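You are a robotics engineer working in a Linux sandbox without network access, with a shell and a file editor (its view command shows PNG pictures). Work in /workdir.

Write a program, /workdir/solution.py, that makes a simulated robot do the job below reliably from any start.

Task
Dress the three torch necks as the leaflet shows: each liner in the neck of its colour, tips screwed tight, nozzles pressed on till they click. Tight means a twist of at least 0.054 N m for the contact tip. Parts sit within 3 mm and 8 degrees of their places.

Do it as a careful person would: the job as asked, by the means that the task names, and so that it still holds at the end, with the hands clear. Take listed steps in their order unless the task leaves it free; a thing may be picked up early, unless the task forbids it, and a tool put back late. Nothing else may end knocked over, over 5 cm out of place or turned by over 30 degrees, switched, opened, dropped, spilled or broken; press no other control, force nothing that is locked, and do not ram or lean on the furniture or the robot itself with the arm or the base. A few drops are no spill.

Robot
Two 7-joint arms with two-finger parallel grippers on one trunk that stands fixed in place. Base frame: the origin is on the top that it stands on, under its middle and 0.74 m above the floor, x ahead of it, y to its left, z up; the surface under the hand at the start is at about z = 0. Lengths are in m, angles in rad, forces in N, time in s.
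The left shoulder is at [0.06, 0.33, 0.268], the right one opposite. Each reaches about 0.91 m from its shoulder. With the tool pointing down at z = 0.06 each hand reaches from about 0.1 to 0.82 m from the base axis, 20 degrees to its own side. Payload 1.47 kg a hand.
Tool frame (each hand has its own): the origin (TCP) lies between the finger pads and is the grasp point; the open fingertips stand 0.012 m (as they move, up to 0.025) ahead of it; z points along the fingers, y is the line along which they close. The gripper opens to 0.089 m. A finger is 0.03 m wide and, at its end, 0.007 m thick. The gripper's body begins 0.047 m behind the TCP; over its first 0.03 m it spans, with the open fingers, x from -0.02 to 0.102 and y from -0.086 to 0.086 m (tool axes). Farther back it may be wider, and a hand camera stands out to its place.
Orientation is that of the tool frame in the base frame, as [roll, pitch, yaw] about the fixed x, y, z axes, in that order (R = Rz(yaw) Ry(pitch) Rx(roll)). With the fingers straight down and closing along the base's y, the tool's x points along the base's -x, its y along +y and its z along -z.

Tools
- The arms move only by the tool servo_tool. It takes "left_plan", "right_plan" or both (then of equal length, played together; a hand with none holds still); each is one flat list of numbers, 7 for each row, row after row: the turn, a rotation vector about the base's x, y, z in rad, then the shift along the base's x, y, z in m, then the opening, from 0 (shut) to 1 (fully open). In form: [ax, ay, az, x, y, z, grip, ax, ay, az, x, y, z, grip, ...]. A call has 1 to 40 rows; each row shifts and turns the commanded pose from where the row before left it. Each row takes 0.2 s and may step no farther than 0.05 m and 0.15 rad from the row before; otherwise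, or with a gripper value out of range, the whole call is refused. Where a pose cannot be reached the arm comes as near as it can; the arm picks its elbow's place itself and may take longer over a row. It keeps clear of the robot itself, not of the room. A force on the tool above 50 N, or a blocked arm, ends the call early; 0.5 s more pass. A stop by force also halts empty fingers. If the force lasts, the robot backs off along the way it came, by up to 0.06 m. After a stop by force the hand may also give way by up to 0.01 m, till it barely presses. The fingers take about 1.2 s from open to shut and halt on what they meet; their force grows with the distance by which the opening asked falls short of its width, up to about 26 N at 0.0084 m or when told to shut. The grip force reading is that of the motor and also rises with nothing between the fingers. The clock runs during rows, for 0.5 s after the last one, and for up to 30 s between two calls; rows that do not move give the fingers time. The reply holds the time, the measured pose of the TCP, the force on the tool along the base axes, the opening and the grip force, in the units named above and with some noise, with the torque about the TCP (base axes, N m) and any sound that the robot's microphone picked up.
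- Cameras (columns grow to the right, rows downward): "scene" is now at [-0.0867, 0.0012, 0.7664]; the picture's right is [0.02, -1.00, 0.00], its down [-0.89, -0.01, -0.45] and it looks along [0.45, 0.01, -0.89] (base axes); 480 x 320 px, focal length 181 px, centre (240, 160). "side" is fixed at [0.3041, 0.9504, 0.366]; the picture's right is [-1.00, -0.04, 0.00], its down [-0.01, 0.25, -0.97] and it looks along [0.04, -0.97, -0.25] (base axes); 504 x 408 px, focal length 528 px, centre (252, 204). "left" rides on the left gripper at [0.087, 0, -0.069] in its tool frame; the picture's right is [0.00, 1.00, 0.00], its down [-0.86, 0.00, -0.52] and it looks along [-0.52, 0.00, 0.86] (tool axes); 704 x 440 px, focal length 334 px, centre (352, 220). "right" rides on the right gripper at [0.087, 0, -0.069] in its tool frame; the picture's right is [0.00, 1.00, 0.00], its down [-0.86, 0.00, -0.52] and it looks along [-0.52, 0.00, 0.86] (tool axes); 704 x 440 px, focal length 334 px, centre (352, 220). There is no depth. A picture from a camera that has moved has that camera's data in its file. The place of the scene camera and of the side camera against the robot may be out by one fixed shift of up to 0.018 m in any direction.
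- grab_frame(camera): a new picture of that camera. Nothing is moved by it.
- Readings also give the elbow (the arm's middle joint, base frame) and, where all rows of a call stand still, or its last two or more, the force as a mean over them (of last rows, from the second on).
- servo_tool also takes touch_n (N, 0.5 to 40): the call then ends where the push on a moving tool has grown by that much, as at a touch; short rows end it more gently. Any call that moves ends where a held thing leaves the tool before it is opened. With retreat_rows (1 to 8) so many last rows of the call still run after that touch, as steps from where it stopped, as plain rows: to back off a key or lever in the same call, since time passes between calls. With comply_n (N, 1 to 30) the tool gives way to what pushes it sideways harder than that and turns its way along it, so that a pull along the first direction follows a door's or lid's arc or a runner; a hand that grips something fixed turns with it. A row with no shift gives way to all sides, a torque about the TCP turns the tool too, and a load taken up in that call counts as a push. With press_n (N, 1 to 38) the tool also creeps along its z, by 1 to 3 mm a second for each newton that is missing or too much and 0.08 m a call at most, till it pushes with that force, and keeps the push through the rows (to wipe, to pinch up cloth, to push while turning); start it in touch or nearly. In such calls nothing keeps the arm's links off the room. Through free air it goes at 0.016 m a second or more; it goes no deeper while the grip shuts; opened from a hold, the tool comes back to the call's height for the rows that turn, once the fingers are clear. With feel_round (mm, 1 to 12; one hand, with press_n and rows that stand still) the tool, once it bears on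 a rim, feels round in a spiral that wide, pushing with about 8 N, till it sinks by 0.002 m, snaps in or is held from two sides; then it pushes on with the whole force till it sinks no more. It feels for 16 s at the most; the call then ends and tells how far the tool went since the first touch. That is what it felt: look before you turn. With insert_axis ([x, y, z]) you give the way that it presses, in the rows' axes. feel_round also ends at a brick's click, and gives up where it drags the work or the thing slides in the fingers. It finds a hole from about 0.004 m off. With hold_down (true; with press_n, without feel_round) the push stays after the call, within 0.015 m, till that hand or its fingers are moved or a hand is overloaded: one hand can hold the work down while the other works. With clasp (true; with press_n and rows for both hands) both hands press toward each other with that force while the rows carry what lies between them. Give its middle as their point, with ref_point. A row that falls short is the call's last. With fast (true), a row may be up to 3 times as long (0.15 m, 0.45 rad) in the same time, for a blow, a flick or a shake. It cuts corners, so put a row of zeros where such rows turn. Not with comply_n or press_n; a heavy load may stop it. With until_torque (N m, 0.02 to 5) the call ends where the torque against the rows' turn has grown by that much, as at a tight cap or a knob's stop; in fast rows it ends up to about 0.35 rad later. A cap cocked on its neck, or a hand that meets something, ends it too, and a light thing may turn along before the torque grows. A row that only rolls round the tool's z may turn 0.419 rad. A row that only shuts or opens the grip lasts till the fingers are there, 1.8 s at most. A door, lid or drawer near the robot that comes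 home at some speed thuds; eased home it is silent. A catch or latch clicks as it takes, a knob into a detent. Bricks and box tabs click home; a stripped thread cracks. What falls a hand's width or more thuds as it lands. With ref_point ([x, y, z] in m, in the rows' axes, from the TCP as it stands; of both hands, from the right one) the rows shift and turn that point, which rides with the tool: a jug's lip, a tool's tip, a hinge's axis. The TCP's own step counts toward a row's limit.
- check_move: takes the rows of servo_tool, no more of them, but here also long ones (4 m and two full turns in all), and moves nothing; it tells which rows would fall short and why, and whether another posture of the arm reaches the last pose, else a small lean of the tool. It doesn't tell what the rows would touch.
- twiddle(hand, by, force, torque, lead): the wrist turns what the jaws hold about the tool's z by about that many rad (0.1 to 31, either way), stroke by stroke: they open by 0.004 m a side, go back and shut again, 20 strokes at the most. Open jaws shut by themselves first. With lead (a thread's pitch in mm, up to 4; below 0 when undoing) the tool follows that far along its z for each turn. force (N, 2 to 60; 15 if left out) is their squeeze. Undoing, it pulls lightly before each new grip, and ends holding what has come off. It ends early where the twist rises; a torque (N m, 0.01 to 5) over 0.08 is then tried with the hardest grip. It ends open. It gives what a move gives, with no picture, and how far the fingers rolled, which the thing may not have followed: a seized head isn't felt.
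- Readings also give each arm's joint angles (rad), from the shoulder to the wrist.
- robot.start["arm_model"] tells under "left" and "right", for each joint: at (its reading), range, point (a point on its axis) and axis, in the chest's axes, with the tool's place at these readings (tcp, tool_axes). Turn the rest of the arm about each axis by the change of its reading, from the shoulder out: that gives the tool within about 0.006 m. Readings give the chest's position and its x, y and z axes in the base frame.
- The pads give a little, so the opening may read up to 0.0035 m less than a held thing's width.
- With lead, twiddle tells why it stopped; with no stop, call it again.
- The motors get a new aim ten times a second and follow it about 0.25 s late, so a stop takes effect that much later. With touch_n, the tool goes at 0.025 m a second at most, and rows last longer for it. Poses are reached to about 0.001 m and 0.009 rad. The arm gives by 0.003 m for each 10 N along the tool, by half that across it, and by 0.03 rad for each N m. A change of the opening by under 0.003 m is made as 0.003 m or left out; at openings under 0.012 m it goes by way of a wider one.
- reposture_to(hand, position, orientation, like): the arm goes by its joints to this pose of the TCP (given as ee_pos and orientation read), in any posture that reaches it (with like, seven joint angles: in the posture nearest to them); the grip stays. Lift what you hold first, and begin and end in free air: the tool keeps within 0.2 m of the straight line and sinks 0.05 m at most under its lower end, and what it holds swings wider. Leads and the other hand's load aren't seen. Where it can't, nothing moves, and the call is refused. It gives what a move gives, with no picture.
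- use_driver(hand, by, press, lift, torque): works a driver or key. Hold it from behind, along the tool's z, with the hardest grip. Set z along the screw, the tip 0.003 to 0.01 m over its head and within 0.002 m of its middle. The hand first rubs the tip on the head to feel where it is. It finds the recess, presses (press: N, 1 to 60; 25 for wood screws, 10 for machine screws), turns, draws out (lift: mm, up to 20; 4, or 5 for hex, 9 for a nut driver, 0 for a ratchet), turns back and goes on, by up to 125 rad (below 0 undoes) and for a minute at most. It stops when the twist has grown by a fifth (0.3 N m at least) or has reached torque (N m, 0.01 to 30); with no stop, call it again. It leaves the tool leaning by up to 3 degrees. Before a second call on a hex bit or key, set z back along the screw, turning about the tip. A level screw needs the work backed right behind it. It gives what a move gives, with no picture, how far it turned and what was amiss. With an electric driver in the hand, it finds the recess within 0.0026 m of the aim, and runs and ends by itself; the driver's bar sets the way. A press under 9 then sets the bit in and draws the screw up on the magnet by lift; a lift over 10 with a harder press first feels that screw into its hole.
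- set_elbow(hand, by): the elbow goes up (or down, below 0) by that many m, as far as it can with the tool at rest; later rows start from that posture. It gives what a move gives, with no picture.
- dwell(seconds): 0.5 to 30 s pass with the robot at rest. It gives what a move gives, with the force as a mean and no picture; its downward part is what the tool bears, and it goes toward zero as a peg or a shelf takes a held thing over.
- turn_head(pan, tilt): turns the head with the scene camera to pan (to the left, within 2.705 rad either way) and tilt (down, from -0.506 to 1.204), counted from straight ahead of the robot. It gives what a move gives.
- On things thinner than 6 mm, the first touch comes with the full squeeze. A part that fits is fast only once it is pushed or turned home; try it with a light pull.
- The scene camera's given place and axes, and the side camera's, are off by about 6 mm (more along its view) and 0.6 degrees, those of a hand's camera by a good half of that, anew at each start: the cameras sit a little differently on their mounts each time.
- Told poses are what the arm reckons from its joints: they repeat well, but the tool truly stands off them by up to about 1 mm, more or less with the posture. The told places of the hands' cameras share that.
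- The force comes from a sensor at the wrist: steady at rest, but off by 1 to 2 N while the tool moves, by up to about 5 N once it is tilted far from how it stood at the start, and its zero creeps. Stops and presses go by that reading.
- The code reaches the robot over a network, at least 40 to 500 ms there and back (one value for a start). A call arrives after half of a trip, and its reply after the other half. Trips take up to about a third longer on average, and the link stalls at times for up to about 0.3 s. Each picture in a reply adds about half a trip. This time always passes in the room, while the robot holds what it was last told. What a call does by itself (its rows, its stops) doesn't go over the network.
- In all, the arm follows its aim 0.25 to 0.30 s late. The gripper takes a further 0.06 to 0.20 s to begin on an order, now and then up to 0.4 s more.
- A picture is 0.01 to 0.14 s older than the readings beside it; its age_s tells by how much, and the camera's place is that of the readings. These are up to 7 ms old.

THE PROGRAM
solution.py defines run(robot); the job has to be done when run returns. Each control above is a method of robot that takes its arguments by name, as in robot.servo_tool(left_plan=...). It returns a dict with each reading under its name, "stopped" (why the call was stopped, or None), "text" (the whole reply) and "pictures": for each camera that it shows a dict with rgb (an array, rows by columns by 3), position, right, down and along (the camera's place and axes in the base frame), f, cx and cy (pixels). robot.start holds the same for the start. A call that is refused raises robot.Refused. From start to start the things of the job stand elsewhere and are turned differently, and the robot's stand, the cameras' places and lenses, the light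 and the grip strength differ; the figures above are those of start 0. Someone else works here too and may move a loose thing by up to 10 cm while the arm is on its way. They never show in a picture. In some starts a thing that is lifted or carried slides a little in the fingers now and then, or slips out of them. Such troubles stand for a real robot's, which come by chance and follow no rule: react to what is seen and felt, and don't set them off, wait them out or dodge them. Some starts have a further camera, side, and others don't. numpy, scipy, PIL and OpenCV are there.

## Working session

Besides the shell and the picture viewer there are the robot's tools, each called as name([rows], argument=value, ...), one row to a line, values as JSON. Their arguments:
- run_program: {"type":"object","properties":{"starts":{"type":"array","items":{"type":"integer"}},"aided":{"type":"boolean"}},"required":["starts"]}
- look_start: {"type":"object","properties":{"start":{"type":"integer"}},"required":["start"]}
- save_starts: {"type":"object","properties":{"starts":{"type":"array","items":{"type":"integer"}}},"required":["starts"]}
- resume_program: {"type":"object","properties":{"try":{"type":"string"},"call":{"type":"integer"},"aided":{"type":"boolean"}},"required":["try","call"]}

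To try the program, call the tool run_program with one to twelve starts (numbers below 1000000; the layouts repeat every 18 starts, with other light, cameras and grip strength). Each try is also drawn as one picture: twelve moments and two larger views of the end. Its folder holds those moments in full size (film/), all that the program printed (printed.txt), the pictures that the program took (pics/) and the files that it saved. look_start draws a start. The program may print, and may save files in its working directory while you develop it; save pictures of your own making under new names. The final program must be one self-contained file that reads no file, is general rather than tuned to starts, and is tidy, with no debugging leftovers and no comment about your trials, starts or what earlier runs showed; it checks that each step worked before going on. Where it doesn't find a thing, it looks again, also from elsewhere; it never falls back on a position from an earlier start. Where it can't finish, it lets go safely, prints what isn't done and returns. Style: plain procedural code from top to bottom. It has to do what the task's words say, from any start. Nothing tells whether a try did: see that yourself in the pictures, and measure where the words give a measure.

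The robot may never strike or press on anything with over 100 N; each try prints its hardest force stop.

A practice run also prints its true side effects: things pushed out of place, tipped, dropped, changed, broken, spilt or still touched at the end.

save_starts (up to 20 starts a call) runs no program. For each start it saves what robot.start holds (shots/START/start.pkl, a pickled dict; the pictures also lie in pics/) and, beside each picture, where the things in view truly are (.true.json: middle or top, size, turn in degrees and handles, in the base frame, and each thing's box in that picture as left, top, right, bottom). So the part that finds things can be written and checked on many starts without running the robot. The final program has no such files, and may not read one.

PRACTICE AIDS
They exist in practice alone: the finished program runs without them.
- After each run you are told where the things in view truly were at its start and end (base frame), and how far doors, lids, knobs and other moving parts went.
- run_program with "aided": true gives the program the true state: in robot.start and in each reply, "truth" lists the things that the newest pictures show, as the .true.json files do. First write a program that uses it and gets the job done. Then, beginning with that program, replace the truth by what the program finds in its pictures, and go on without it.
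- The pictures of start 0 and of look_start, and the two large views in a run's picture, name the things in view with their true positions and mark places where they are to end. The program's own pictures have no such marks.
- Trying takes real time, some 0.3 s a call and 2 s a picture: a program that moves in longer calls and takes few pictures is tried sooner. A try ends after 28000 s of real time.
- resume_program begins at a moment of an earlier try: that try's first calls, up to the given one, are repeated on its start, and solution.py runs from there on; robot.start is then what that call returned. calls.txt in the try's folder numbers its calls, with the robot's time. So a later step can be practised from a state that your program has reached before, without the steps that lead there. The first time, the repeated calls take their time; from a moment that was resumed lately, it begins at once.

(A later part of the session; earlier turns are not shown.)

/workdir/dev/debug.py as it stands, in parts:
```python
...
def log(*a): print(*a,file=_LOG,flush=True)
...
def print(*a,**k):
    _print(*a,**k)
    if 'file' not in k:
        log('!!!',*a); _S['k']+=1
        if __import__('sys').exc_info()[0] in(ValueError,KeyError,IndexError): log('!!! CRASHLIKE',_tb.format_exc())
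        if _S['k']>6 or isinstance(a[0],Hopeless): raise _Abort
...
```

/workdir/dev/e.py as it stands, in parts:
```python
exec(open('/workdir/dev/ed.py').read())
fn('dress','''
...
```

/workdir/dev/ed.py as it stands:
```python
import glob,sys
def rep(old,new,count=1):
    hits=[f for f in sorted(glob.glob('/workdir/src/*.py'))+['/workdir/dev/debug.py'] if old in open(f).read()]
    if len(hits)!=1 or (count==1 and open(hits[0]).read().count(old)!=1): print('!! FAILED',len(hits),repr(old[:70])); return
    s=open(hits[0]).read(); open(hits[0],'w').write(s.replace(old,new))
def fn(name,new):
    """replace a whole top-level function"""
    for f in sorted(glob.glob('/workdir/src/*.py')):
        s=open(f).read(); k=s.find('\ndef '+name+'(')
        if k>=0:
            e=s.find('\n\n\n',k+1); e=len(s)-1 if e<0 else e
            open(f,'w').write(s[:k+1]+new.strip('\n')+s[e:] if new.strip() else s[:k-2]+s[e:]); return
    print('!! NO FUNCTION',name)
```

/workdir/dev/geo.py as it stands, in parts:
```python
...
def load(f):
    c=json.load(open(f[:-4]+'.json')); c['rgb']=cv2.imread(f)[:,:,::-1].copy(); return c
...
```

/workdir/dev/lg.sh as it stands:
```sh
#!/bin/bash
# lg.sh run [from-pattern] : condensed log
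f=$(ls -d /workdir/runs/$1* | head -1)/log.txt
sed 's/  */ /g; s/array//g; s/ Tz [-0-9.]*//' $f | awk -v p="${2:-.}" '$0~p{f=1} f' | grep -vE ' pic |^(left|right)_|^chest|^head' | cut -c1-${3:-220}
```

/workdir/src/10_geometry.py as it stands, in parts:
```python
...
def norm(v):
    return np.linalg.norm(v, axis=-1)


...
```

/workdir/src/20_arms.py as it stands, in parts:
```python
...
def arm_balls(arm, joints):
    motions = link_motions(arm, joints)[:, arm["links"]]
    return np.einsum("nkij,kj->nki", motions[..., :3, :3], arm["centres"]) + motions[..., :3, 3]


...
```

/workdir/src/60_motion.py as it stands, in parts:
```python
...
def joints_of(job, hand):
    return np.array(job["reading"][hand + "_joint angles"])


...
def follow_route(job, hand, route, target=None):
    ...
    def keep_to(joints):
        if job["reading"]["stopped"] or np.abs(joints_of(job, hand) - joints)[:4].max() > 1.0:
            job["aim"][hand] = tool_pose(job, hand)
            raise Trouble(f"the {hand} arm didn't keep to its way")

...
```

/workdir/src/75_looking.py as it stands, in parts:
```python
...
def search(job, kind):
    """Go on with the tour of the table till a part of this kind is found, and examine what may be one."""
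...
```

```bash
cd /workdir; cat > dev/t.py <<'E'
exec(open('dev/ed.py').read())
rep('''        if job["reading"]["stopped"] or np.abs(joints_of(job, hand) - joints)[:4].max() > 1.0:
''','''        found, meant = arm_balls(arm, [joints_of(job, hand), joints])[:, arm["links"] > 2]
        if job["reading"]["stopped"] or norm(found - meant).max() > 0.1:
''')
E
python3 dev/t.py; for s in 83 84 85 86 87 88 89 90 91 92 93; do echo "$s: $(grep -c snap runs/028_start$s/log.txt) snaps; $(grep -c '^push_home.*nozzle' runs/028_start$s/log.txt) pushes; $(sed -n '/===== nozzle blue/,$p' runs/028_start$s/log.txt | grep '   lift' | sed 's/  */ /g; s/yaw.* z/z/; s/| truth//' | tr '\n' ';')"; done; dev/lg.sh 028_start88 "===== nozzle red" 200 | sed -n '/^set_on/,/^=====/p' | head -70
```

```text
83: 3 snaps; 1 pushes;  lift 0.2  d=[-0.7 -0.2 0. ] tilt 1 z [0.104, 0.158]; lift 5.2  d=[-1.8 0.5 5. ] tilt 2 z [0.109, 0.164]; lift 0.1  d=[-0.8 0.5 0. ] tilt 1 z [0.104, 0.159]; lift 0.2  d=[ 2.3 -1.4 0. ] tilt 1 z [0.104, 0.158];
84: 3 snaps; 1 pushes;  lift 0.1  d=[-1. 1.2 0. ] tilt 2 z [0.104, 0.159]; lift 9.1  d=[-0.3 0.2 9. ] tilt 1 z [0.113, 0.167]; lift 0.3  d=[-0.3 0.2 0. ] tilt 0 z [0.104, 0.158]; lift 0.2  d=[-0.1 1.7 0. ] tilt 2 z [0.104, 0.159];
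85: 3 snaps; 1 pushes;  lift 0.2  d=[-0.1 -0.8 0. ] tilt 1 z [0.104, 0.158]; lift 10.2  d=[ 0.5 -0.7 10. ] tilt 0 z [0.114, 0.168]; lift 0.2  d=[ 0.5 -0.7 0. ] tilt 1 z [0.104, 0.158]; lift 0.2  d=[ 0.5 -0.3 0. ] tilt 1 z [0.104, 0.158];
86: 3 snaps; 1 pushes;  lift 0.1  d=[0.7 0.6 0. ] tilt 1 z [0.104, 0.158]; lift 5.4  d=[0.5 0.8 5. ] tilt 1 z [0.109, 0.164]; lift 0.4  d=[0.5 0.8 0. ] tilt 1 z [0.104, 0.158]; lift 0.1  d=[ 0.6 -0.2 0. ] tilt 2 z [0.104, 0.159];
87: 3 snaps; 1 pushes;  lift 0.5  d=[-1.6 1.4 0. ] tilt 1 z [0.104, 0.158]; lift 9.4  d=[-1.7 0.7 9. ] tilt 1 z [0.113, 0.167]; lift 0.1  d=[-1.7 0.7 0. ] tilt 1 z [0.104, 0.158]; lift 0.2  d=[-0.9 -0. 0. ] tilt 1 z [0.104, 0.158];
88: 3 snaps; 1 pushes;  lift 1.4  d=[ 2.5 -2.2 1. ] tilt 5 z [0.103, 0.16]; lift 6.3  d=[ 1.6 -0.3 6. ] tilt 2 z [0.109, 0.164]; lift 1.0  d=[ 1.6 -1.3 1. ] tilt 2 z [0.104, 0.159]; lift 1.0  d=[0.6 0.8 1. ] tilt 6 z [0.104, 0.16];
89: 3 snaps; 4 pushes;  lift -0.0  d=[ 0.1 -0.2 0. ] tilt 1 z [0.104, 0.158]; lift 8.1  d=[-0.7 0. 9. ] tilt 1 z [0.113, 0.167]; lift 1.6  d=[ 0.3 -2. 1. ] tilt 5 z [0.104, 0.16]; lift 3.4  d=[3.3 0.4 4. ] tilt 6 z [0.107, 0.164]; lift 3.6  d=[3.3 0.4 4. ] tilt 6 z [0.107, 0.164]; lift 2.0  d=[3.3 1.4 4. ] tilt 7 z [0.106, 0.164]; lift 0.0  d=[1.3 1.4 1. ] tilt 4 z [0.103, 0.16];
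90: 3 snaps; 2 pushes;  lift 2.0  d=[5.3 0.1 1. ] tilt 4 z [0.104, 0.16]; lift 1.6  d=[4.3 0.1 0. ] tilt 3 z [0.104, 0.159]; lift 9.9  d=[ 1.6 -0.4 10. ] tilt 1 z [0.114, 0.168]; lift 0.0  d=[ 1.6 -0.4 0. ] tilt 1 z [0.104, 0.158]; lift 0.6  d=[ 2.8 -0.1 1. ] tilt 3 z [0.104, 0.16];
91: 3 snaps; 1 pushes;  lift 0.0  d=[-0.8 0.4 0. ] tilt 1 z [0.104, 0.158]; lift 5.4  d=[-2.7 0. 5. ] tilt 4 z [0.108, 0.165]; lift 0.0  d=[-0.7 1. 0. ] tilt 1 z [0.104, 0.159]; lift 0.2  d=[-0.4 -0.3 0. ] tilt 1 z [0.104, 0.159];
92: 3 snaps; 1 pushes;  lift 0.0  d=[ 0.5 -0.1 0. ] tilt 1 z [0.104, 0.158]; lift 9.2  d=[0.3 0. 9. ] tilt 0 z [0.113, 0.167]; lift 0.1  d=[0.3 0. 0. ] tilt 1 z [0.104, 0.158]; lift 0.0  d=[-0. 0.2 0. ] tilt 1 z [0.104, 0.158];
93: 3 snaps; 5 pushes;  lift 5.0  d=[ 1.7 -1.4 4. ] tilt 7 z [0.107, 0.164]; lift 5.0  d=[ 1.7 -2.4 4. ] tilt 7 z [0.106, 0.164]; lift 5.3  d=[ 1.7 -2.4 4. ] tilt 7 z [0.106, 0.164]; lift 5.1  d=[ 0.7 -2.4 4. ] tilt 6 z [0.106, 0.164]; lift 1.7  d=[-0.3 -1.4 1. ] tilt 3 z [0.104, 0.16]; lift 8.7  d=[-0.9 -0.6 9. ] tilt 1 z [0.113, 0.167]; lift 0.7  d=[-0.9 -0.6 0. ] tilt 2 z [0.104, 0.159]; lift -0.0  d=[-0.9 -0.7 0. ] tilt 1 z [0.104, 0.158];
set_on left red
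 gauge fit 0.39 in tool [-0.3 -0.3 52.8] [ 0.026 0.004 -1. ] moved [-0.7 -0.3 1.6] foot [339.5 52. 173. ] [-0.027 0.004 1. ] bias {'l': ([ 0.1, 0.4, -0.3]), 'r': ([-0.3, 0.5, 0.3])} | truth d=[ 0.2 -0
 595 servo l 1284.5 [340. 51.6 212.9] F [-0.1, -0.7, -0.5] w 0.0255 {'touch_n': 5} e [-0.3 0.6 -0.4] [-2. -4. 0.] 
 gauge fit 0.39 in tool [-0.1 -0.5 52.7] [ 0.027 0.008 -1. ] moved [ 0.2 -0.2 -0.1] foot [339.1 51.6 160. ] [-0.004 0.006 1. ] bias {'l': ([ 0.2, 0.5, -0.1]), 'r': ([-0.2, 0.4, 0.3])} | truth d=[-0. -
 599 servo l 1287.1 [340.3 51.3 213.3] F [0.1, -0.6, -0.4] w 0.0255 {'touch_n': 5} e [-0.2 0.3 0.2] [ 3. 3. -0.] 
 600 servo l 1293.9 [340.9 50.7 171.6] F [-0.1, -0.2, 1.0] w 0.0255 {'touch_n': 3} e [ 0.4 -0.3 11. ] [ 3. 3. -0.] ['stopped in row 31 (left hand): the force on the tool changed by as much as was aske
 601 servo l 1297.9 [342.3 50.9 162.7] F [0.9, -0.8, 0.8] w 0.0255 {'press_n': 8, 'feel_round': 3} e [ 1.8 -0.1 -8.9] [-4. 6. -2.] ['the left tool went since the first touch: [0.0016, 0.0004, -0.0084]
 lowered to [340.9 51. 109.8] | truth d=[ 0.1 0. 27.2] tilt 2 yaw -85.0 z [0.109, 0.164]
skip gripped push
 602 servo l 1299.2 [342.3 50.9 162.6] F [0.4, -0.5, 0.2] w 0.0381 e [ 0. 0. -0.1] [0. 0. 0.] 
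finish left nozzle red
 603 servo l 1301.0 [342.1 51.1 218.1] F [0.2, -0.5, 0.4] w 0.0381 e [-0.2 0.2 -0. ] [ 0. -2. 2.] 
 lift 6.3 | truth d=[ 1.6 -0.3 6. ] tilt 2 yaw -85.0 z [0.109, 0.164]
push_home left nozzle red 0.006349950509404638
 606 servo l 1304.3 [339.2 50.3 201.8] F [0.0, -0.5, 0.3] w 0.0381 {'touch_n': 6} e [-0.1 -0.2 0. ] [2. 0. 0.] 
 607 servo l 1305.7 [339.2 50.4 201.8] F [0.1, -0.5, 0.3] w 0.0059 e [-0.1 -0.1 0. ] [2. 0. 2.] 
 608 servo l 1308.4 [339.6 49.9 188.5] F [0.0, 0.1, 1.0] w 0.0056 {'touch_n': 3} e [ 0.3 -0.6 7.1] [2. 0. 2.] ['stopped in row 10 (left hand): the force on the tool changed by as much as was asked; th
 609 servo l 1314.2 [339.6 49.6 183.6] F [0.5, -0.8, 0.7] w 0.0011 {'touch_n': 17.0} e [ 0.3 -0.9 15.6] [-0. -7. 4.] ['heard: snap', 'stopped in row 25 (left hand): the force on the tool changed by as
 610 servo l 1315.8 [339.3 50. 213.2] F [0.1, 0.0, 0.3] w 0.0041 e [-0. -0.5 -0.4] [-0. -4. 4.] 
 611 servo l 1317.5 [339.3 50. 213.1] F [0.1, -0.1, 0.2] w 0.04 e [-0. -0.5 -0.5] [-0. -4. 4.] 
 612 servo l 1318.5 [338.9 50.7 217.8] F [0.3, 0.0, -0.3] w 0.04 e [-0.4 0.2 -0.7] [ 2. -4. 4.] 
 lift 1.0 | truth d=[ 1.6 -1.3 1. ] tilt 2 yaw -85.0 z [0.104, 0.159]
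===== nozzle yellow after call 614 cpu 87 wall 1116
set_on right yellow
 gauge fit 0.38 in tool [-1. -0.1 52.3] [-0.017 0.002 -1. ] moved [-0.6 -0.1 0.1] foot [339.5 -34. 175.2] [ 0.003 -0.022 1. ] bias {'l': ([ 0.1, 0.7, -1.2]), 'r': ([ 0.1, -0. , -0.1])} | truth d=[ 0.5
 686 servo r 1464.7 [340. -32. 213.1] F [-0.1, -0.4, -0.5] w 0.0255 {'touch_n': 5} e [ 0.5 -0.2 0.5] [ 4. 3. -1.] 
 gauge fit 0.40 in tool [-0.7 -0. 51.1] [ 0.003 0.002 -1. ] moved [ 0.3 0. -1.2] foot [339.8 -33.3 161.2] [0.005 0.016 1. ] bias {'l': ([ 0.1, 0.7, -1.2]), 'r': ([ 0. , 0. , -0.8])} | truth d=[ 0.1 -1
 690 servo r 1467.3 [339.7 -33.5 212.2] F [-0.1, -0.4, -0.8] w 0.0255 {'touch_n': 5} e [ 0.3 -0.2 0.1] [ 2. -4. -1.] 
 691 servo r 1474.9 [339.6 -33.3 165.3] F [0.2, -0.3, -0.3] w 0.0255 {'touch_n': 3} e [ 0.2 -0. 5.5] [ 1. -5. -1.] ['stopped in row 34 (right hand): the force on the tool changed by as much as was ask
 lowered to [339.9 -33.8 113.4] | truth d=[ 0.1 -1.2 26.6] tilt 0 yaw -8.0 z [0.113, 0.167]
 692 servo r 1483.8 [340.5 -30.2 150.6] F [-4.0, -1.7, 14.8] w 0.0255 {'touch_n': 17} e [1.1 3.1 8.9] [ 6. -3. 4.] ['heard: snap']
 693 servo r 1485.6 [340.5 -30.4 150.2] F [0.1, -0.3, -0.1] w 0.0381 e [1.1 2.9 8.5] [ 6. -3. 2.] 
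finish right nozzle yellow
 694 servo r 1487.6 [339.9 -33.3 208.9] F [-0.1, -0.2, 0.0] w 0.0381 e [ 0.5 -0. -0.6] [-1. -4. 2.] 
 lift 1.0 | truth d=[0.6 0.8 1. ] tilt 6 yaw -9.0 z [0.104, 0.16]
make_safe
 697 repos l 1498.1 [125.2 -43.1 419.4] F [1.1, -2.7, 1.0] w 0.0888 e [-0.2 -0.5 0.6] [ 1. -1. -2.] 
 698 repos l 1502.0 [126.1 90.1 594.6] F [3.6, -0.6, 2.1] w 0.0888 e [ 0.1 -0.3 -0.2] [-4. 3. 5.] (([ 0.71, -0.7 , -0.34, 2.42, -1.6 , -1.46, 1.8 ]), ([ 1.82, -1.65, -0.39, 2.77, 0.34, 0.35, -0.27])) 
 699 repos l 1506.0 [293.3 142.6 556.8] F [3.0, -2.5, 1.8] w 0.0888 e [-0.5 0. 0.8] [ 1. -3. 1.] (([ 0.25, -1.18, -0.07, 2.51, 1.04, 1.03, -0.77]), ([ 0.96, -1.32, -0.29, 2.59, 0.25, 0.62, -0.21])) 
 700 repos l 1508.0 [405.4 342.8 491.6] F [1.7, -2.7, 1.4] w 0.0888 e [-0.4 0.1 0.3] [2. 5. 0.] 
 701 repos l 1510.1 [319. 599.5 414.3] F [1.2, -1.2, -0.2] w 0.0888 e [-0.5 0.6 -0.3] [-1. -4. 2.] 
 702 repos l 1512.2 [ 48.6 709.9 340.3] F [0.2, -1.1, -0.2] w 0.0888 e [-0.3 -0.2 0.3] [-2. -4. -1.] 
make_safe
 703 repos r 1515.1 [ 464.8 -325. 253.1] F [-0.2, -0.3, -0.1] w 0.0381 e [ 0.1 1.1 -0.2] [-1. -4. 2.] 
 704 repos r 1517.1 [ 336.6 -611.9 296.9] F [-0.2, -0.3, -0.1] w 0.0381 e [-0.3 -0. 0.1] [ 2. -4. -2.] 
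 705 repos r 1519.8 [ 50.1 -709.6 340. ] F [-0.2, -0.3, 0.2] w 0.0381 e [1. 0. 0.] [ 0. 2. -0.] 
make_safe
make_safe
!!! All three necks are dressed.
cpu 112 wall 1306
```

```bash
cd /workdir; f(){ dev/lg.sh $1 "===== nozzle $2" 330 | sed -n '/^set_on/,/^=====/p' | sed '/^=====/q' | sed "s/stopped in row \([0-9]*\)[^']*/stop \1/; s/ in tool .* foot/ foot/; s/bias.*|/|/; s/the left tool went since the first touch//; s/the right tool went since the first touch//" | grep -v repos | cut -c1-210; }; f 028_start93 blue; f 028_start89 yellow;  f 028_start90 blue; f 028_start88 blue
```

```text
set_on left blue
 gauge fit 0.35 foot [344.5 36.6 174. ] [-0.099 -0.002 0.995] | truth d=[-0.8 -0.5 0.2] tilt 1 yaw 91.0 z [0.174, 0.229]
 571 servo l 1094.7 [344.1 34.6 214.6] F [0.9, 0.8, -0.2] w 0.0256 {'touch_n': 5} e [1. 0.1 0.3] [-3. -3. 4.] 
 gauge fit 0.35 foot [342.9 35.7 160.4] [-0.005 0.004 1. ] | truth d=[-0.8 -0.8 0.6] tilt 5 yaw 90.0 z [0.16, 0.216]
 575 servo l 1096.3 [343.7 34.6 214.6] F [0.9, 0.8, -0.1] w 0.0256 {'touch_n': 5} e [0.9 0.5 0.2] [-2. -5. 1.] 
 576 servo l 1097.2 [342.7 34.4 214.4] F [0.9, 0.6, -0.1] w 0.0256 {'touch_n': 5} e [0.6 0.5 0.1] [-2. -5. 1.] 
 577 servo l 1103.8 [342.4 34. 172. ] F [0.8, 0.9, 0.7] w 0.0256 {'touch_n': 3} e [0.3 0.1 9.8] [-4. -5. 2.] ['stop 31']
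 578 servo l 1107.9 [343.2 33.7 162.8] F [1.5, 0.4, 0.4] w 0.0256 {'press_n': 8, 'feel_round': 3} e [ 1.1 -0.2 -9.2] [ 8. -2. -5.] [': [0.0002, -0.0001, -0.009]', 'stop 5']
 lowered to [341.8 35.5 108.6] | truth d=[-0.8 -1.5 27.4] tilt 3 yaw 90.0 z [0.108, 0.164]
 579 servo l 1112.5 [344.9 33.3 160.6] F [3.3, -0.6, -1.9] w 0.026 {'touch_n': 17} e [ 1.7 -0.4 16.6] [ -5. -10. 1.] ['stop 20']
 580 servo l 1113.7 [342.8 34. 160.5] F [0.9, 0.9, 0.5] w 0.038 e [-0.4 0.3 -0.1] [2. 2. 1.] 
finish left nozzle blue
 581 servo l 1115.3 [343. 33.7 218.1] F [0.9, 1.1, 0.1] w 0.038 e [-0.2 0. -0. ] [2. 0. 1.] 
 lift 5.0 | truth d=[ 1.7 -1.4 4. ] tilt 7 yaw 90.0 z [0.107, 0.164]
push_home left nozzle blue 0.004981671419098898
 584 servo l 1117.8 [341.2 33.9 198.8] F [0.3, 1.2, 0.5] w 0.038 {'touch_n': 6} e [ 0.1 -0.3 -0.2] [-2. -0. 2.] 
 585 servo l 1119.0 [341.3 34. 198.8] F [0.6, 0.9, 0.6] w 0.006 e [ 0.2 -0.2 -0.2] [-2. -0. 2.] 
 586 servo l 1121.3 [341.7 33.6 188.2] F [0.7, 1.1, 1.3] w 0.006 {'touch_n': 3} e [ 0.6 -0.6 8.2] [0. 0. 2.] ['stop 8']
 587 servo l 1125.1 [341.8 34.1 187.7] F [0.0, 1.7, 2.3] w 0.0 {'touch_n': 17.0} e [ 0.7 -0.1 18.7] [-2. -0. -5.] ['stop 16']
 588 servo l 1126.0 [340.8 34.2 202.8] F [0.5, 1.3, -0.6] w 0.004 e [ -0.3 0. -14.9] [ 1. 0. -3.] ['stop 3']
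 589 servo l 1127.0 [341.2 34.3 217.9] F [0.6, 1.2, 0.1] w 0.004 e [0.1 0.1 0.2] [ 1. 0. -3.] 
 590 servo l 1128.5 [341.2 34.2 217.8] F [0.7, 1.1, 0.2] w 0.04 e [0.1 0. 0.1] [ 1. 0. -3.] 
 591 servo l 1129.3 [341.2 34.2 217.8] F [0.6, 1.2, 0.2] w 0.04 e [ 0.1 0. -0.1] [ 1. 0. -3.] 
 lift 5.0 | truth d=[ 1.7 -2.4 4. ] tilt 7 yaw 90.0 z [0.106, 0.164]
push_home left nozzle blue 0.0049561178291523175
 594 servo l 1131.8 [341.6 34. 197.9] F [0.7, 1.0, 0.4] w 0.04 {'touch_n': 6} e [ 0.2 -0.2 -0.5] [ 1. 2. -3.] 
 595 servo l 1133.2 [341.6 34.1 197.9] F [0.7, 1.0, 0.4] w 0.006 e [ 0.2 -0.1 -0.5] [ 1. 2. -3.] 
 596 servo l 1135.4 [341.8 33.9 188.1] F [0.5, 1.3, 1.1] w 0.006 {'touch_n': 3} e [ 0.4 -0.3 8.6] [ 1. 2. -3.] ['stop 8']
 597 servo l 1140.5 [342.2 34.9 187.8] F [-0.1, 1.7, 2.7] w 0.0 {'touch_n': 25.5} e [ 0.8 0.7 24. ] [ 2. 2. -3.] ['stop 23']
 598 servo l 1141.4 [341.3 33.8 200.7] F [0.8, 1.1, 0.5] w 0.004 e [ -0.1 -0.4 -17.1] [-2. -2. -1.] ['stop 2']
 599 servo l 1142.7 [341. 33.9 218.1] F [0.7, 0.9, 0.5] w 0.004 e [-0.4 -0.3 0.3] [ 1. 0. -1.] 
 600 servo l 1144.1 [341.1 33.9 218. ] F [0.7, 1.0, 0.4] w 0.04 e [-0.3 -0.3 0.2] [ 1. 0. -1.] 
 601 servo l 1144.9 [341.1 33.9 218. ] F [0.8, 1.0, 0.4] w 0.04 e [-0.3 -0.3 0.2] [ 1. 0. -3.] 
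 lift 5.3 | truth d=[ 1.7 -2.4 4. ] tilt 7 yaw 90.0 z [0.106, 0.164]
push_home left nozzle blue 0.0052699487645825995
 604 servo l 1147.4 [341.8 33.8 198.4] F [0.9, 1.0, 0.7] w 0.04 {'touch_n': 6} e [ 0.1 -0.4 0.1] [ 1. 0. -1.] 
 605 servo l 1148.8 [341.8 33.8 198.2] F [0.8, 1.0, 0.8] w 0.006 e [ 0.1 -0.4 -0.1] [ 1. 0. -1.] 
 606 servo l 1150.9 [341.9 33.4 188.3] F [0.5, 1.5, 1.0] w 0.006 {'touch_n': 3} e [ 0.2 -0.8 9.3] [ 1. 0. -1.] ['stop 8']
 607 servo l 1157.0 [342.2 33.9 187.5] F [0.1, 0.9, 3.4] w 0.0 {'touch_n': 34.0} e [ 0.5 -0.3 28.9] [2. 0. 1.] ['stop 27']
 608 servo l 1158.4 [341.4 34.5 217.3] F [0.6, 1.2, 0.3] w 0.004 e [-0.3 0.3 -0.2] [-0. -0. 1.] 
 609 servo l 1159.8 [341.4 34.5 217.3] F [0.6, 1.2, 0.1] w 0.04 e [-0.3 0.3 -0.2] [-0. -0. 1.] 
 610 servo l 1160.6 [341.4 34.5 217.3] F [0.6, 1.0, 0.2] w 0.04 e [-0.3 0.3 -0.9] [-0. -0. 1.] 
 lift 5.1 | truth d=[ 0.7 -2.4 4. ] tilt 6 yaw 90.0 z [0.106, 0.164]
push_home left nozzle blue 0.005057677513090045
 613 servo l 1163.3 [341.9 33.5 197.4] F [0.6, 1.2, 0.8] w 0.04 {'touch_n': 6} e [ 0.4 -0.8 -0.6] [-0. -0. 1.] 
 614 servo l 1164.8 [341.8 33.6 197.1] F [0.5, 1.0, 0.5] w 0.006 e [ 0.3 -0.7 -0.9] [-0. -0. 1.] 
 615 servo l 1166.8 [342.3 33.4 188.2] F [0.9, 1.1, 1.1] w 0.006 {'touch_n': 3} e [ 0.8 -0.9 9.3] [2. 2. 1.] ['stop 8']
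 616 servo l 1173.7 [342.4 33.6 184. ] F [1.0, 1.4, 0.8] w 0.0 {'touch_n': 34} e [ 0.9 -0.7 25.3] [-0. -0. 1.] ['heard: snap', 'stop 31']
 617 servo l 1175.1 [341.5 34.4 214.3] F [0.3, 1.0, 0.4] w 0.004 e [-0. 0.1 0.3] [-4. -5. -0.] 
 618 servo l 1176.5 [341.3 34.4 214.2] F [0.4, 1.1, 0.1] w 0.04 e [-0.2 0.1 0.2] [-0. -0. -1.] 
 619 servo l 1177.4 [341.9 34. 217.9] F [0.4, 1.1, 0.2] w 0.04 e [ 0.4 -0.3 0.1] [-0. -0. -1.] 
 lift 1.7 | truth d=[-0.3 -1.4 1. ] tilt 3 yaw 90.0 z [0.104, 0.16]
===== nozzle red after call 621 cpu 111 wall 1066
set_on right yellow
 gauge fit 0.29 foot [ 340.8 -235.8 173.7] [-0.032 0.005 0.999] | truth d=[1. 0.7 2.3] tilt 0 yaw 62.0 z [0.175, 0.23]
 676 servo r 1366.0 [ 340.3 -235.7 213.6] F [1.2, 0.4, 0.4] w 0.0248 {'touch_n': 5} e [-0.2 -0.3 -0.2] [ 1. -0. 2.] 
 gauge fit 0.31 foot [ 338.8 -235.6 161.4] [-0.004 -0. 1. ] | truth d=[1.3 0.6 0.6] tilt 1 yaw 62.0 z [0.162, 0.216]
 680 servo r 1368.0 [ 341.6 -236. 212.3] F [0.8, 0.0, 0.5] w 0.0248 {'touch_n': 5} e [ 0.2 -0.5 -0.1] [4. 2. 2.] 
 681 servo r 1375.2 [ 341.4 -235.9 166.1] F [1.2, -0.4, 0.5] w 0.0248 {'touch_n': 3} e [-0. -0.4 5.9] [2. 3. 2.] ['stop 33']
 lowered to [ 339.6 -235.7 113.9] | truth d=[ 1.4 0.7 27.1] tilt 2 yaw 62.0 z [0.114, 0.169]
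 682 servo r 1382.8 [ 343.6 -236. 155.3] F [3.6, -1.4, 0.0] w 0.0248 {'touch_n': 17} e [ 2.2 -0.5 13.3] [ 1. -11. -0.] ['stop 35']
 683 servo r 1384.1 [ 341.8 -235.4 155.1] F [1.1, 0.0, 0.8] w 0.0363 e [ 0.4 0.1 -0.2] [ 4. -2. -0.] 
finish right nozzle yellow
 684 servo r 1386.1 [ 340.9 -235.8 218.7] F [0.9, 0.2, 0.8] w 0.0363 e [-0.5 -0.3 0.5] [ 4. -4. -0.] 
 lift 3.4 | truth d=[3.3 0.4 4. ] tilt 6 yaw 62.0 z [0.107, 0.164]
push_home right nozzle yellow 0.003383449941307993
 687 servo r 1388.9 [ 335.3 -233.5 207.4] F [1.1, 0.1, 1.0] w 0.0363 {'touch_n': 6} e [0. 0.3 0.3] [ 1. -0. -0.] 
 688 servo r 1390.4 [ 335.3 -233.4 207.2] F [1.2, 0.0, 0.9] w 0.0048 e [0. 0.4 0.1] [ 1. -0. -0.] 
 689 servo r 1392.9 [ 335.3 -233.5 189.5] F [1.0, 0.1, 1.0] w 0.0048 {'touch_n': 3} e [ 0. 0.3 -0.3] [-1. 2. -0.] 
 690 servo r 1397.5 [ 335.9 -233.4 187.8] F [1.3, 1.3, 2.6] w 0.0 {'touch_n': 17.0} e [ 0.6 0.4 15.6] [ 3. -1. -0.] ['stop 20']
 691 servo r 1398.9 [ 334.9 -234. 217. ] F [1.1, -0.1, 0.6] w 0.004 e [-0.4 -0.2 -0.8] [ 2. -0. -0.] 
 692 servo r 1400.4 [ 335. -234. 216.9] F [1.2, 0.1, 0.8] w 0.0399 e [-0.3 -0.2 -0.9] [ 2. -0. -0.] 
 693 servo r 1401.3 [ 334.9 -234. 218. ] F [1.0, 0.0, 0.6] w 0.0399 e [-0.4 -0.2 -0.9] [ 2. -0. -0.] 
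 lift 3.6 | truth d=[3.3 0.4 4. ] tilt 6 yaw 62.0 z [0.107, 0.164]
push_home right nozzle yellow 0.003618187981400932
 696 servo r 1403.9 [ 332.3 -232.5 210.5] F [1.0, 0.1, 0.8] w 0.0399 {'touch_n': 6} e [-0.4 0.1 -1.2] [ 2. -0. -0.] 
 697 servo r 1405.4 [ 332.3 -232.5 210.5] F [1.1, 0.0, 0.8] w 0.0061 e [-0.4 0.1 -1.2] [ 2. -0. -0.] 
 698 servo r 1407.9 [ 332.9 -232.4 192.9] F [1.0, -0.2, 1.0] w 0.0061 {'touch_n': 3} e [ 0.2 0.2 -1.2] [ 2. 2. -0.] 
 699 servo r 1414.5 [ 333.5 -233. 187. ] F [0.4, 0.0, 4.0] w 0.0 {'touch_n': 25.5} e [ 0.8 -0.4 15.9] [-1. -3. -4.] ['stop 30']
 700 servo r 1415.9 [ 332.4 -232.6 216.4] F [0.7, 0.1, 0.7] w 0.004 e [-0.3 -0. -0.6] [2. 3. 2.] 
 701 servo r 1417.4 [ 332.5 -232.8 216.5] F [0.9, 0.2, 0.7] w 0.0399 e [-0.2 -0.2 -0.5] [2. 3. 2.] 
 702 servo r 1418.3 [ 332.6 -232.5 218.4] F [0.7, 0.0, 1.2] w 0.0399 e [-0.1 0.1 -0.1] [2. 3. 2.] 
 lift 2.0 | truth d=[3.3 1.4 4. ] tilt 7 yaw 62.0 z [0.106, 0.164]
push_home right nozzle yellow 0.0019666988513149146
 705 servo r 1420.9 [ 329.9 -231. 213.4] F [1.1, 0.2, 0.9] w 0.0399 {'touch_n': 6} e [-0.1 0.4 -0.8] [2. 3. 2.] 
 706 servo r 1422.3 [ 329.9 -231. 213.4] F [1.1, 0.1, 0.9] w 0.0061 e [-0.1 0.4 -0.8] [2. 3. 2.] 
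 707 servo r 1424.6 [ 330.1 -231. 197.8] F [0.9, 0.2, 0.9] w 0.0061 {'touch_n': 3} e [ 0.1 0.4 -0.4] [2. 3. 2.] 
 708 servo r 1433.3 [ 331.8 -231. 183.4] F [-9.4, -4.4, 29.4] w 0.0 {'touch_n': 34.0} e [ 1.8 0.4 11.5] [ -1. -11. 2.] ['heard: snap']
 709 servo r 1434.6 [ 329.7 -231.5 197.9] F [0.8, 0.2, 0.7] w 0.004 e [-0.3 -0.1 -4. ] [-2. -2. 4.] ['stop 4']
 710 servo r 1435.5 [ 329.7 -231.5 201.8] F [0.9, 0.1, 0.7] w 0.004 e [-0.3 -0.1 -0.1] [-4. -1. 4.] 
 711 servo r 1437.0 [ 329.7 -231.6 201.8] F [0.9, 0.1, 0.6] w 0.0399 e [-0.3 -0.2 -0.1] [-4. -1. 4.] 
 712 servo r 1438.1 [ 329.1 -231.8 218.1] F [1.0, 0.0, 0.7] w 0.0399 e [-0.9 -0.4 0. ] [-2. -2. 4.] 
 lift 0.0 | truth d=[1.3 1.4 1. ] tilt 4 yaw 62.0 z [0.103, 0.16]
make_safe
make_safe
make_safe
make_safe
!!! All three necks are dressed.
cpu 175 wall 1377
set_on left blue
 gauge fit 0.39 foot [334.6 135.3 173.9] [-0.05 -0.017 0.999] | truth d=[2.8 0.2 0.1] tilt 1 yaw 94.0 z [0.173, 0.228]
 551 servo l 1119.4 [341.9 135.5 212.9] F [0.5, 0.2, -0.4] w 0.0256 {'touch_n': 5} e [-0.1 -0.1 -0.4] [-3. 2. 3.] 
 gauge fit 0.39 foot [337.1 134.4 160.7] [ 0.041 -0.001 0.999] | truth d=[ 1.8 0.7 -0.7] tilt 3 yaw 94.0 z [0.159, 0.215]
 555 servo l 1121.6 [338.9 135.3 211.9] F [0.9, 0.2, -1.3] w 0.0256 {'touch_n': 5} e [-0.5 -0.7 -0.6] [ 2. -1. 1.] 
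 556 servo l 1128.2 [339.3 135.6 171.3] F [0.8, 0.0, 0.5] w 0.0256 {'touch_n': 3} e [-0.1 -0.4 10.3] [ 2. -2. 1.] ['stop 30']
 557 servo l 1132.4 [341.3 136.1 162.5] F [0.7, 0.1, 0.6] w 0.0256 {'press_n': 8, 'feel_round': 3} e [ 1.9 0.1 -8.8] [-2. 3. 2.] [': [0.0016, 0.0005, -0.0084]', 'stop 5']
 lowered to [338.4 134.8 110.2] | truth d=[ 1.6 0.2 26.8] tilt 1 yaw 94.0 z [0.109, 0.164]
 558 servo l 1138.2 [343.4 135.5 157.3] F [3.8, 0.1, -0.7] w 0.0256 {'touch_n': 17} e [ 2.1 -0.6 15.2] [-4. -7. 0.] ['heard: snap', 'stop 25']
 559 servo l 1139.5 [341.3 136.3 157.2] F [0.8, 0.4, -0.2] w 0.0382 e [ 0. 0.2 -0.1] [-4. 2. 1.] 
finish left nozzle blue
 560 servo l 1141.4 [341.5 136. 218. ] F [0.7, 0.1, 0.0] w 0.0382 e [ 0.2 -0.1 -0.1] [-4. -0. 1.] 
 lift 2.0 | truth d=[5.3 0.1 1. ] tilt 4 yaw 94.0 z [0.104, 0.16]
push_home left nozzle blue 0.002044129743061712
 563 servo l 1144.6 [338.4 135.4 197.1] F [1.1, 0.0, -0.3] w 0.0382 {'touch_n': 6} e [-0.1 0.2 0. ] [-6. 2. 2.] 
 564 servo l 1146.1 [338.1 135.3 197.4] F [0.6, -0.2, -0.1] w 0.004 e [-0.4 0.1 0.3] [-3. -4. -0.] 
 565 servo l 1148.7 [338.4 134.6 184.1] F [0.0, 0.3, 0.4] w 0.004 {'touch_n': 3} e [-0.1 -0.6 3.1] [-3. -4. -0.] ['stop 9']
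 566 servo l 1152.7 [338.8 134.4 183.2] F [0.7, 0.1, -0.2] w 0.0 {'touch_n': 17.0} e [ 0.3 -0.8 15.3] [0. 0. 1.] ['stop 16']
 567 servo l 1154.2 [338.2 135.3 212.9] F [0.7, -0.2, -0.5] w 0.004 e [-0.3 0.1 -0.3] [-2. -0. 1.] 
 568 servo l 1155.8 [338.3 135.3 213. ] F [0.6, -0.1, -0.5] w 0.04 e [-0.2 0.1 -0.2] [-2. -0. 1.] 
 569 servo l 1156.7 [338.2 135. 218. ] F [0.5, -0.1, -0.4] w 0.04 e [-0.3 -0.2 -0.2] [-2. -0. 1.] 
 lift 1.6 | truth d=[4.3 0.1 0. ] tilt 3 yaw 94.0 z [0.104, 0.159]
===== nozzle red after call 571 cpu 104 wall 1036
set_on right blue
 gauge fit 0.35 foot [340. 136.8 174.6] [-0.012 -0.002 1. ] | truth d=[-1.7 -0.8 -0.6] tilt 1 yaw -98.0 z [0.174, 0.229]
 544 servo r 1180.8 [340.6 135.7 213.1] F [0.3, -0.7, -0.6] w 0.0255 {'touch_n': 5} e [ 0.2 0.4 -0. ] [-1. 0. -2.] 
 gauge fit 0.39 foot [339.5 136.6 160.9] [-0.003 -0. 1. ] | truth d=[-1.5 -0.6 0.1] tilt 1 yaw -98.0 z [0.16, 0.215]
 548 servo r 1183.3 [340.5 135.7 212.2] F [0.1, -0.5, -0.4] w 0.0255 {'touch_n': 5} e [-0.2 0.4 -0.1] [ 0. -3. -2.] 
 549 servo r 1190.3 [340.8 135.9 170.6] F [0.4, -0.6, 0.7] w 0.0255 {'touch_n': 3} e [ 0.1 0.6 10.3] [ 0. -3. -2.] ['stop 31']
 550 servo r 1205.0 [343.7 132.8 154.7] F [0.2, 0.0, 1.2] w 0.0255 {'press_n': 8, 'feel_round': 3} e [ 3. -2.5 -15.9] [ 48. -21. 9.] [': [0.0026, -0.0026, -0.0096]', 'heard: snap', 'stop 5
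 lowered to [343.6 136.2 102.6] | truth d=[-1.6 -2.2 29.4] tilt 5 yaw -97.0 z [0.103, 0.16]
 551 servo r 1206.2 [343.7 132.8 154.6] F [0.0, -0.3, 0.2] w 0.0381 e [ 0. 0. -0.1] [0. 0. 0.] 
finish right nozzle blue
 552 servo r 1208.2 [343.3 132.8 218.3] F [0.3, -0.2, 0.1] w 0.0381 e [-0.4 0. 0.2] [0. 0. 0.] 
 lift 1.4 | truth d=[ 2.5 -2.2 1. ] tilt 5 yaw -97.0 z [0.103, 0.16]
===== nozzle red after call 554 cpu 78 wall 1020
```

```bash
cd /workdir; for d in runs/024_* runs/026_*; do echo "${d:5}: $(sed -n '/===== nozzle blue/,$p' $d/log.txt | grep -E '^   lift|^=====' | sed 's/  */ /g; s/yaw.*//; s/| truth d=.*tilt/t/; s/===== nozzle \(.\).*/|\1/; s/ lift//' | tr '\n' ' ')"; done; cat > dev/t.py <<'E'
exec(open('dev/load.py').read())
# nozzle gauge errors at necks
for d in sorted(glob.glob('runs/02[68]_*')):
    L=open(d+'/log.txt').read().split('===== nozzle blue')
    if len(L)<2: continue
    out=[]; on=False
    for l in L[1].split('\n'):
        if l.startswith('set_on'): on=True; out.append('|')
        if l.startswith(('=====','pass_over')): on=False
        if on and 'gauge fit' in l and 'tilt' in l:
            V=[np.array(s.split(),float) for s in re.findall(r'\[([-0-9. ]*)\]',l)]
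            out.append('%.0f/%s'%(np.degrees(np.arcsin(norm(V[4][:2]))),re.search(r'tilt (\d+)',l)[1]))
    print(d[5:],*out)
E
python3 dev/t.py
```

```text
024_start19: |b  8.0 t 1   0.7 t 2  |r  7.6 t 1   -1.2 t 1  |y  7.8 t 1   -0.0 t 1  
024_start27: |b  5.0 t 4   -0.8 t 1  |r  0.6 t 3   0.3 t 0   0.1 t 1  |y  7.0 t 1   -0.7 t 0  
024_start47: |b  7.0 t 2   -0.0 t 0  |r  6.6 t 2   -0.1 t 0  |y  6.6 t 0   -0.2 t 1  
024_start54: |b  5.1 t 2   -0.7 t 2  |r  6.8 t 0   -1.0 t 0  |y  0.6 t 4   0.0 t 1   -0.3 t 0  
024_start57: |b  8.6 t 1   -0.9 t 2  |r  7.8 t 1   -0.2 t 0  |y  7.4 t 2   -0.9 t 0  
024_start58: |b  7.6 t 3   -0.9 t 1  |r  5.0 t 2   0.1 t 5  |y  4.5 t 2   -0.1 t 1  
024_start59: |b  6.9 t 1   -0.2 t 0  |r  8.7 t 0   0.4 t 1  |y  2.3 t 4   -0.4 t 3  
024_start60: |b  8.0 t 0   0.3 t 0  |r  7.3 t 0   -0.1 t 0  |y  6.0 t 2   -0.3 t 0  
024_start66: |b  8.6 t 0   0.6 t 1  |r  7.3 t 0   -0.3 t 1  |y  6.7 t 1   -1.1 t 0  
024_start67: |b  7.1 t 1   -0.3 t 0  |r  5.8 t 0   0.0 t 1  |y  6.0 t 0   0.1 t 1  
024_start68: |b  1.7 t 5   -1.2 t 1  |r  1.6 t 4   -0.9 t 1  |y  7.4 t 0   -0.3 t 0  
024_start69: |b  6.5 t 0   -0.6 t 1  |r  6.8 t 1   0.4 t 0  |y  8.0 t 0   0.2 t 1  
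026_start70: |b  6.4 t 2   -0.0 t 0  |r  8.7 t 1   -0.1 t 2  |y  5.8 t 1   -0.9 t 0  
026_start71: |b  5.6 t 2   -0.5 t 0  |r  6.5 t 1   -0.4 t 1  |y  5.4 t 1   -1.4 t 2  
026_start72: |b  2.8 t 6   0.2 t 1  |r  6.8 t 1   -1.1 t 2  |y  0.3 t 4   -1.8 t 2  
026_start73: |b  6.0 t 0   -0.2 t 1  |r  5.3 t 2   0.1 t 2  |y  5.6 t 0   -0.7 t 1  
026_start74: |b  6.3 t 2   -0.3 t 0  |r  5.3 t 2   -0.7 t 1  |y  5.3 t 3   -1.0 t 1  
026_start75: |b  2.2 t 3   1.8 t 4   -0.8 t 2  |r  2.3 t 1   -0.6 t 1  |y  4.7 t 2   -1.1 t 0  
026_start76: |b  7.1 t 0   -0.4 t 1  |r  6.1 t 1   0.0 t 1  |y  5.8 t 1   -0.2 t 1  
026_start77: |b  5.6 t 2   -0.9 t 1  |r  6.2 t 2   -0.1 t 0  |y  6.1 t 2   -0.2 t 0  
026_start78: |b  5.6 t 0   0.6 t 2  |r  5.8 t 3   0.1 t 1  |y  6.1 t 1   -0.3 t 2  
026_start79: |b  4.7 t 2   None t 7   None t 7   0.4 t 4  |r  6.2 t 1   -0.6 t 0  |y  7.7 t 0   -0.2 t 0  
026_start80: |b  8.6 t 1   -0.0 t 1  |r  7.6 t 2   -0.3 t 0  |y  8.1 t 1   0.2 t 1  
026_start81: |b  7.1 t 1   -1.0 t 0  |r  6.8 t 1   -0.8 t 1  |y  8.4 t 1   -0.5 t 1  
026_start70 | 1/0 0/0 | 1/0 0/1 | 1/0 0/1
026_start71 | 1/0 0/1 | 1/1 0/0 | 0/1 1/1
026_start72 | 2/1 0/1 | 1/1 0/0 | 2/1 0/1
026_start73 | 2/1 1/2 1/1 | 1/2 1/1 | 1/1 1/1
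026_start74 | 1/0 1/1 | 1/0 0/1 | 1/0 0/1
026_start75 | 3/0 0/3 | 1/0 0/1 | 1/1 0/2
026_start76 | 1/0 0/0 | 1/0 0/1 | 2/1 0/1
026_start77 | 1/0 0/1 | 1/0 0/1 | 1/0 0/2
026_start78 | 1/0 0/1 | 3/0 0/3 | 1/1 0/1
026_start79 | 1/0 0/0 | 0/0 0/1 5/2 1/5 4/4 0/0 | 2/2 0/0 6/4 1/2 | 2/2 0/1 2/2 0/1 1/1 0/1 0/1 | 0/0 0/1 | 0/0 0/0
026_start80 | 0/0 0/0 | 1/1 0/0 | 2/2 0/0
026_start81 | 1/1 0/0 | 0/0 0/0 | 1/0 0/0
028_start83 | 1/1 0/1 | 1/1 1/1 | 1/1 0/0
028_start84 | 1/1 0/1 | 1/1 0/1 | 1/0 0/1
028_start85 | 0/0 1/0 | 1/1 0/0 | 1/1 0/0
028_start86 | 0/0 0/0 | 1/0 0/2 | 1/0 0/0
028_start87 | 1/1 0/0 | 1/1 2/1 | 1/0 0/1
028_start88 | 1/1 0/1 | 2/0 0/2 | 1/0 1/1
028_start89 | 4/0 1/4 | 1/0 0/1 | 2/0 0/1
028_start90 | 3/1 2/3 | 0/1 0/1 | 1/1 0/1
028_start91 | 2/0 0/1 | 1/0 0/1 | 1/1 0/0
028_start92 | 1/0 0/0 | 1/0 0/0 | 0/0 0/0
028_start93 | 6/1 0/5 | 0/1 0/0 | 1/1 0/1
```

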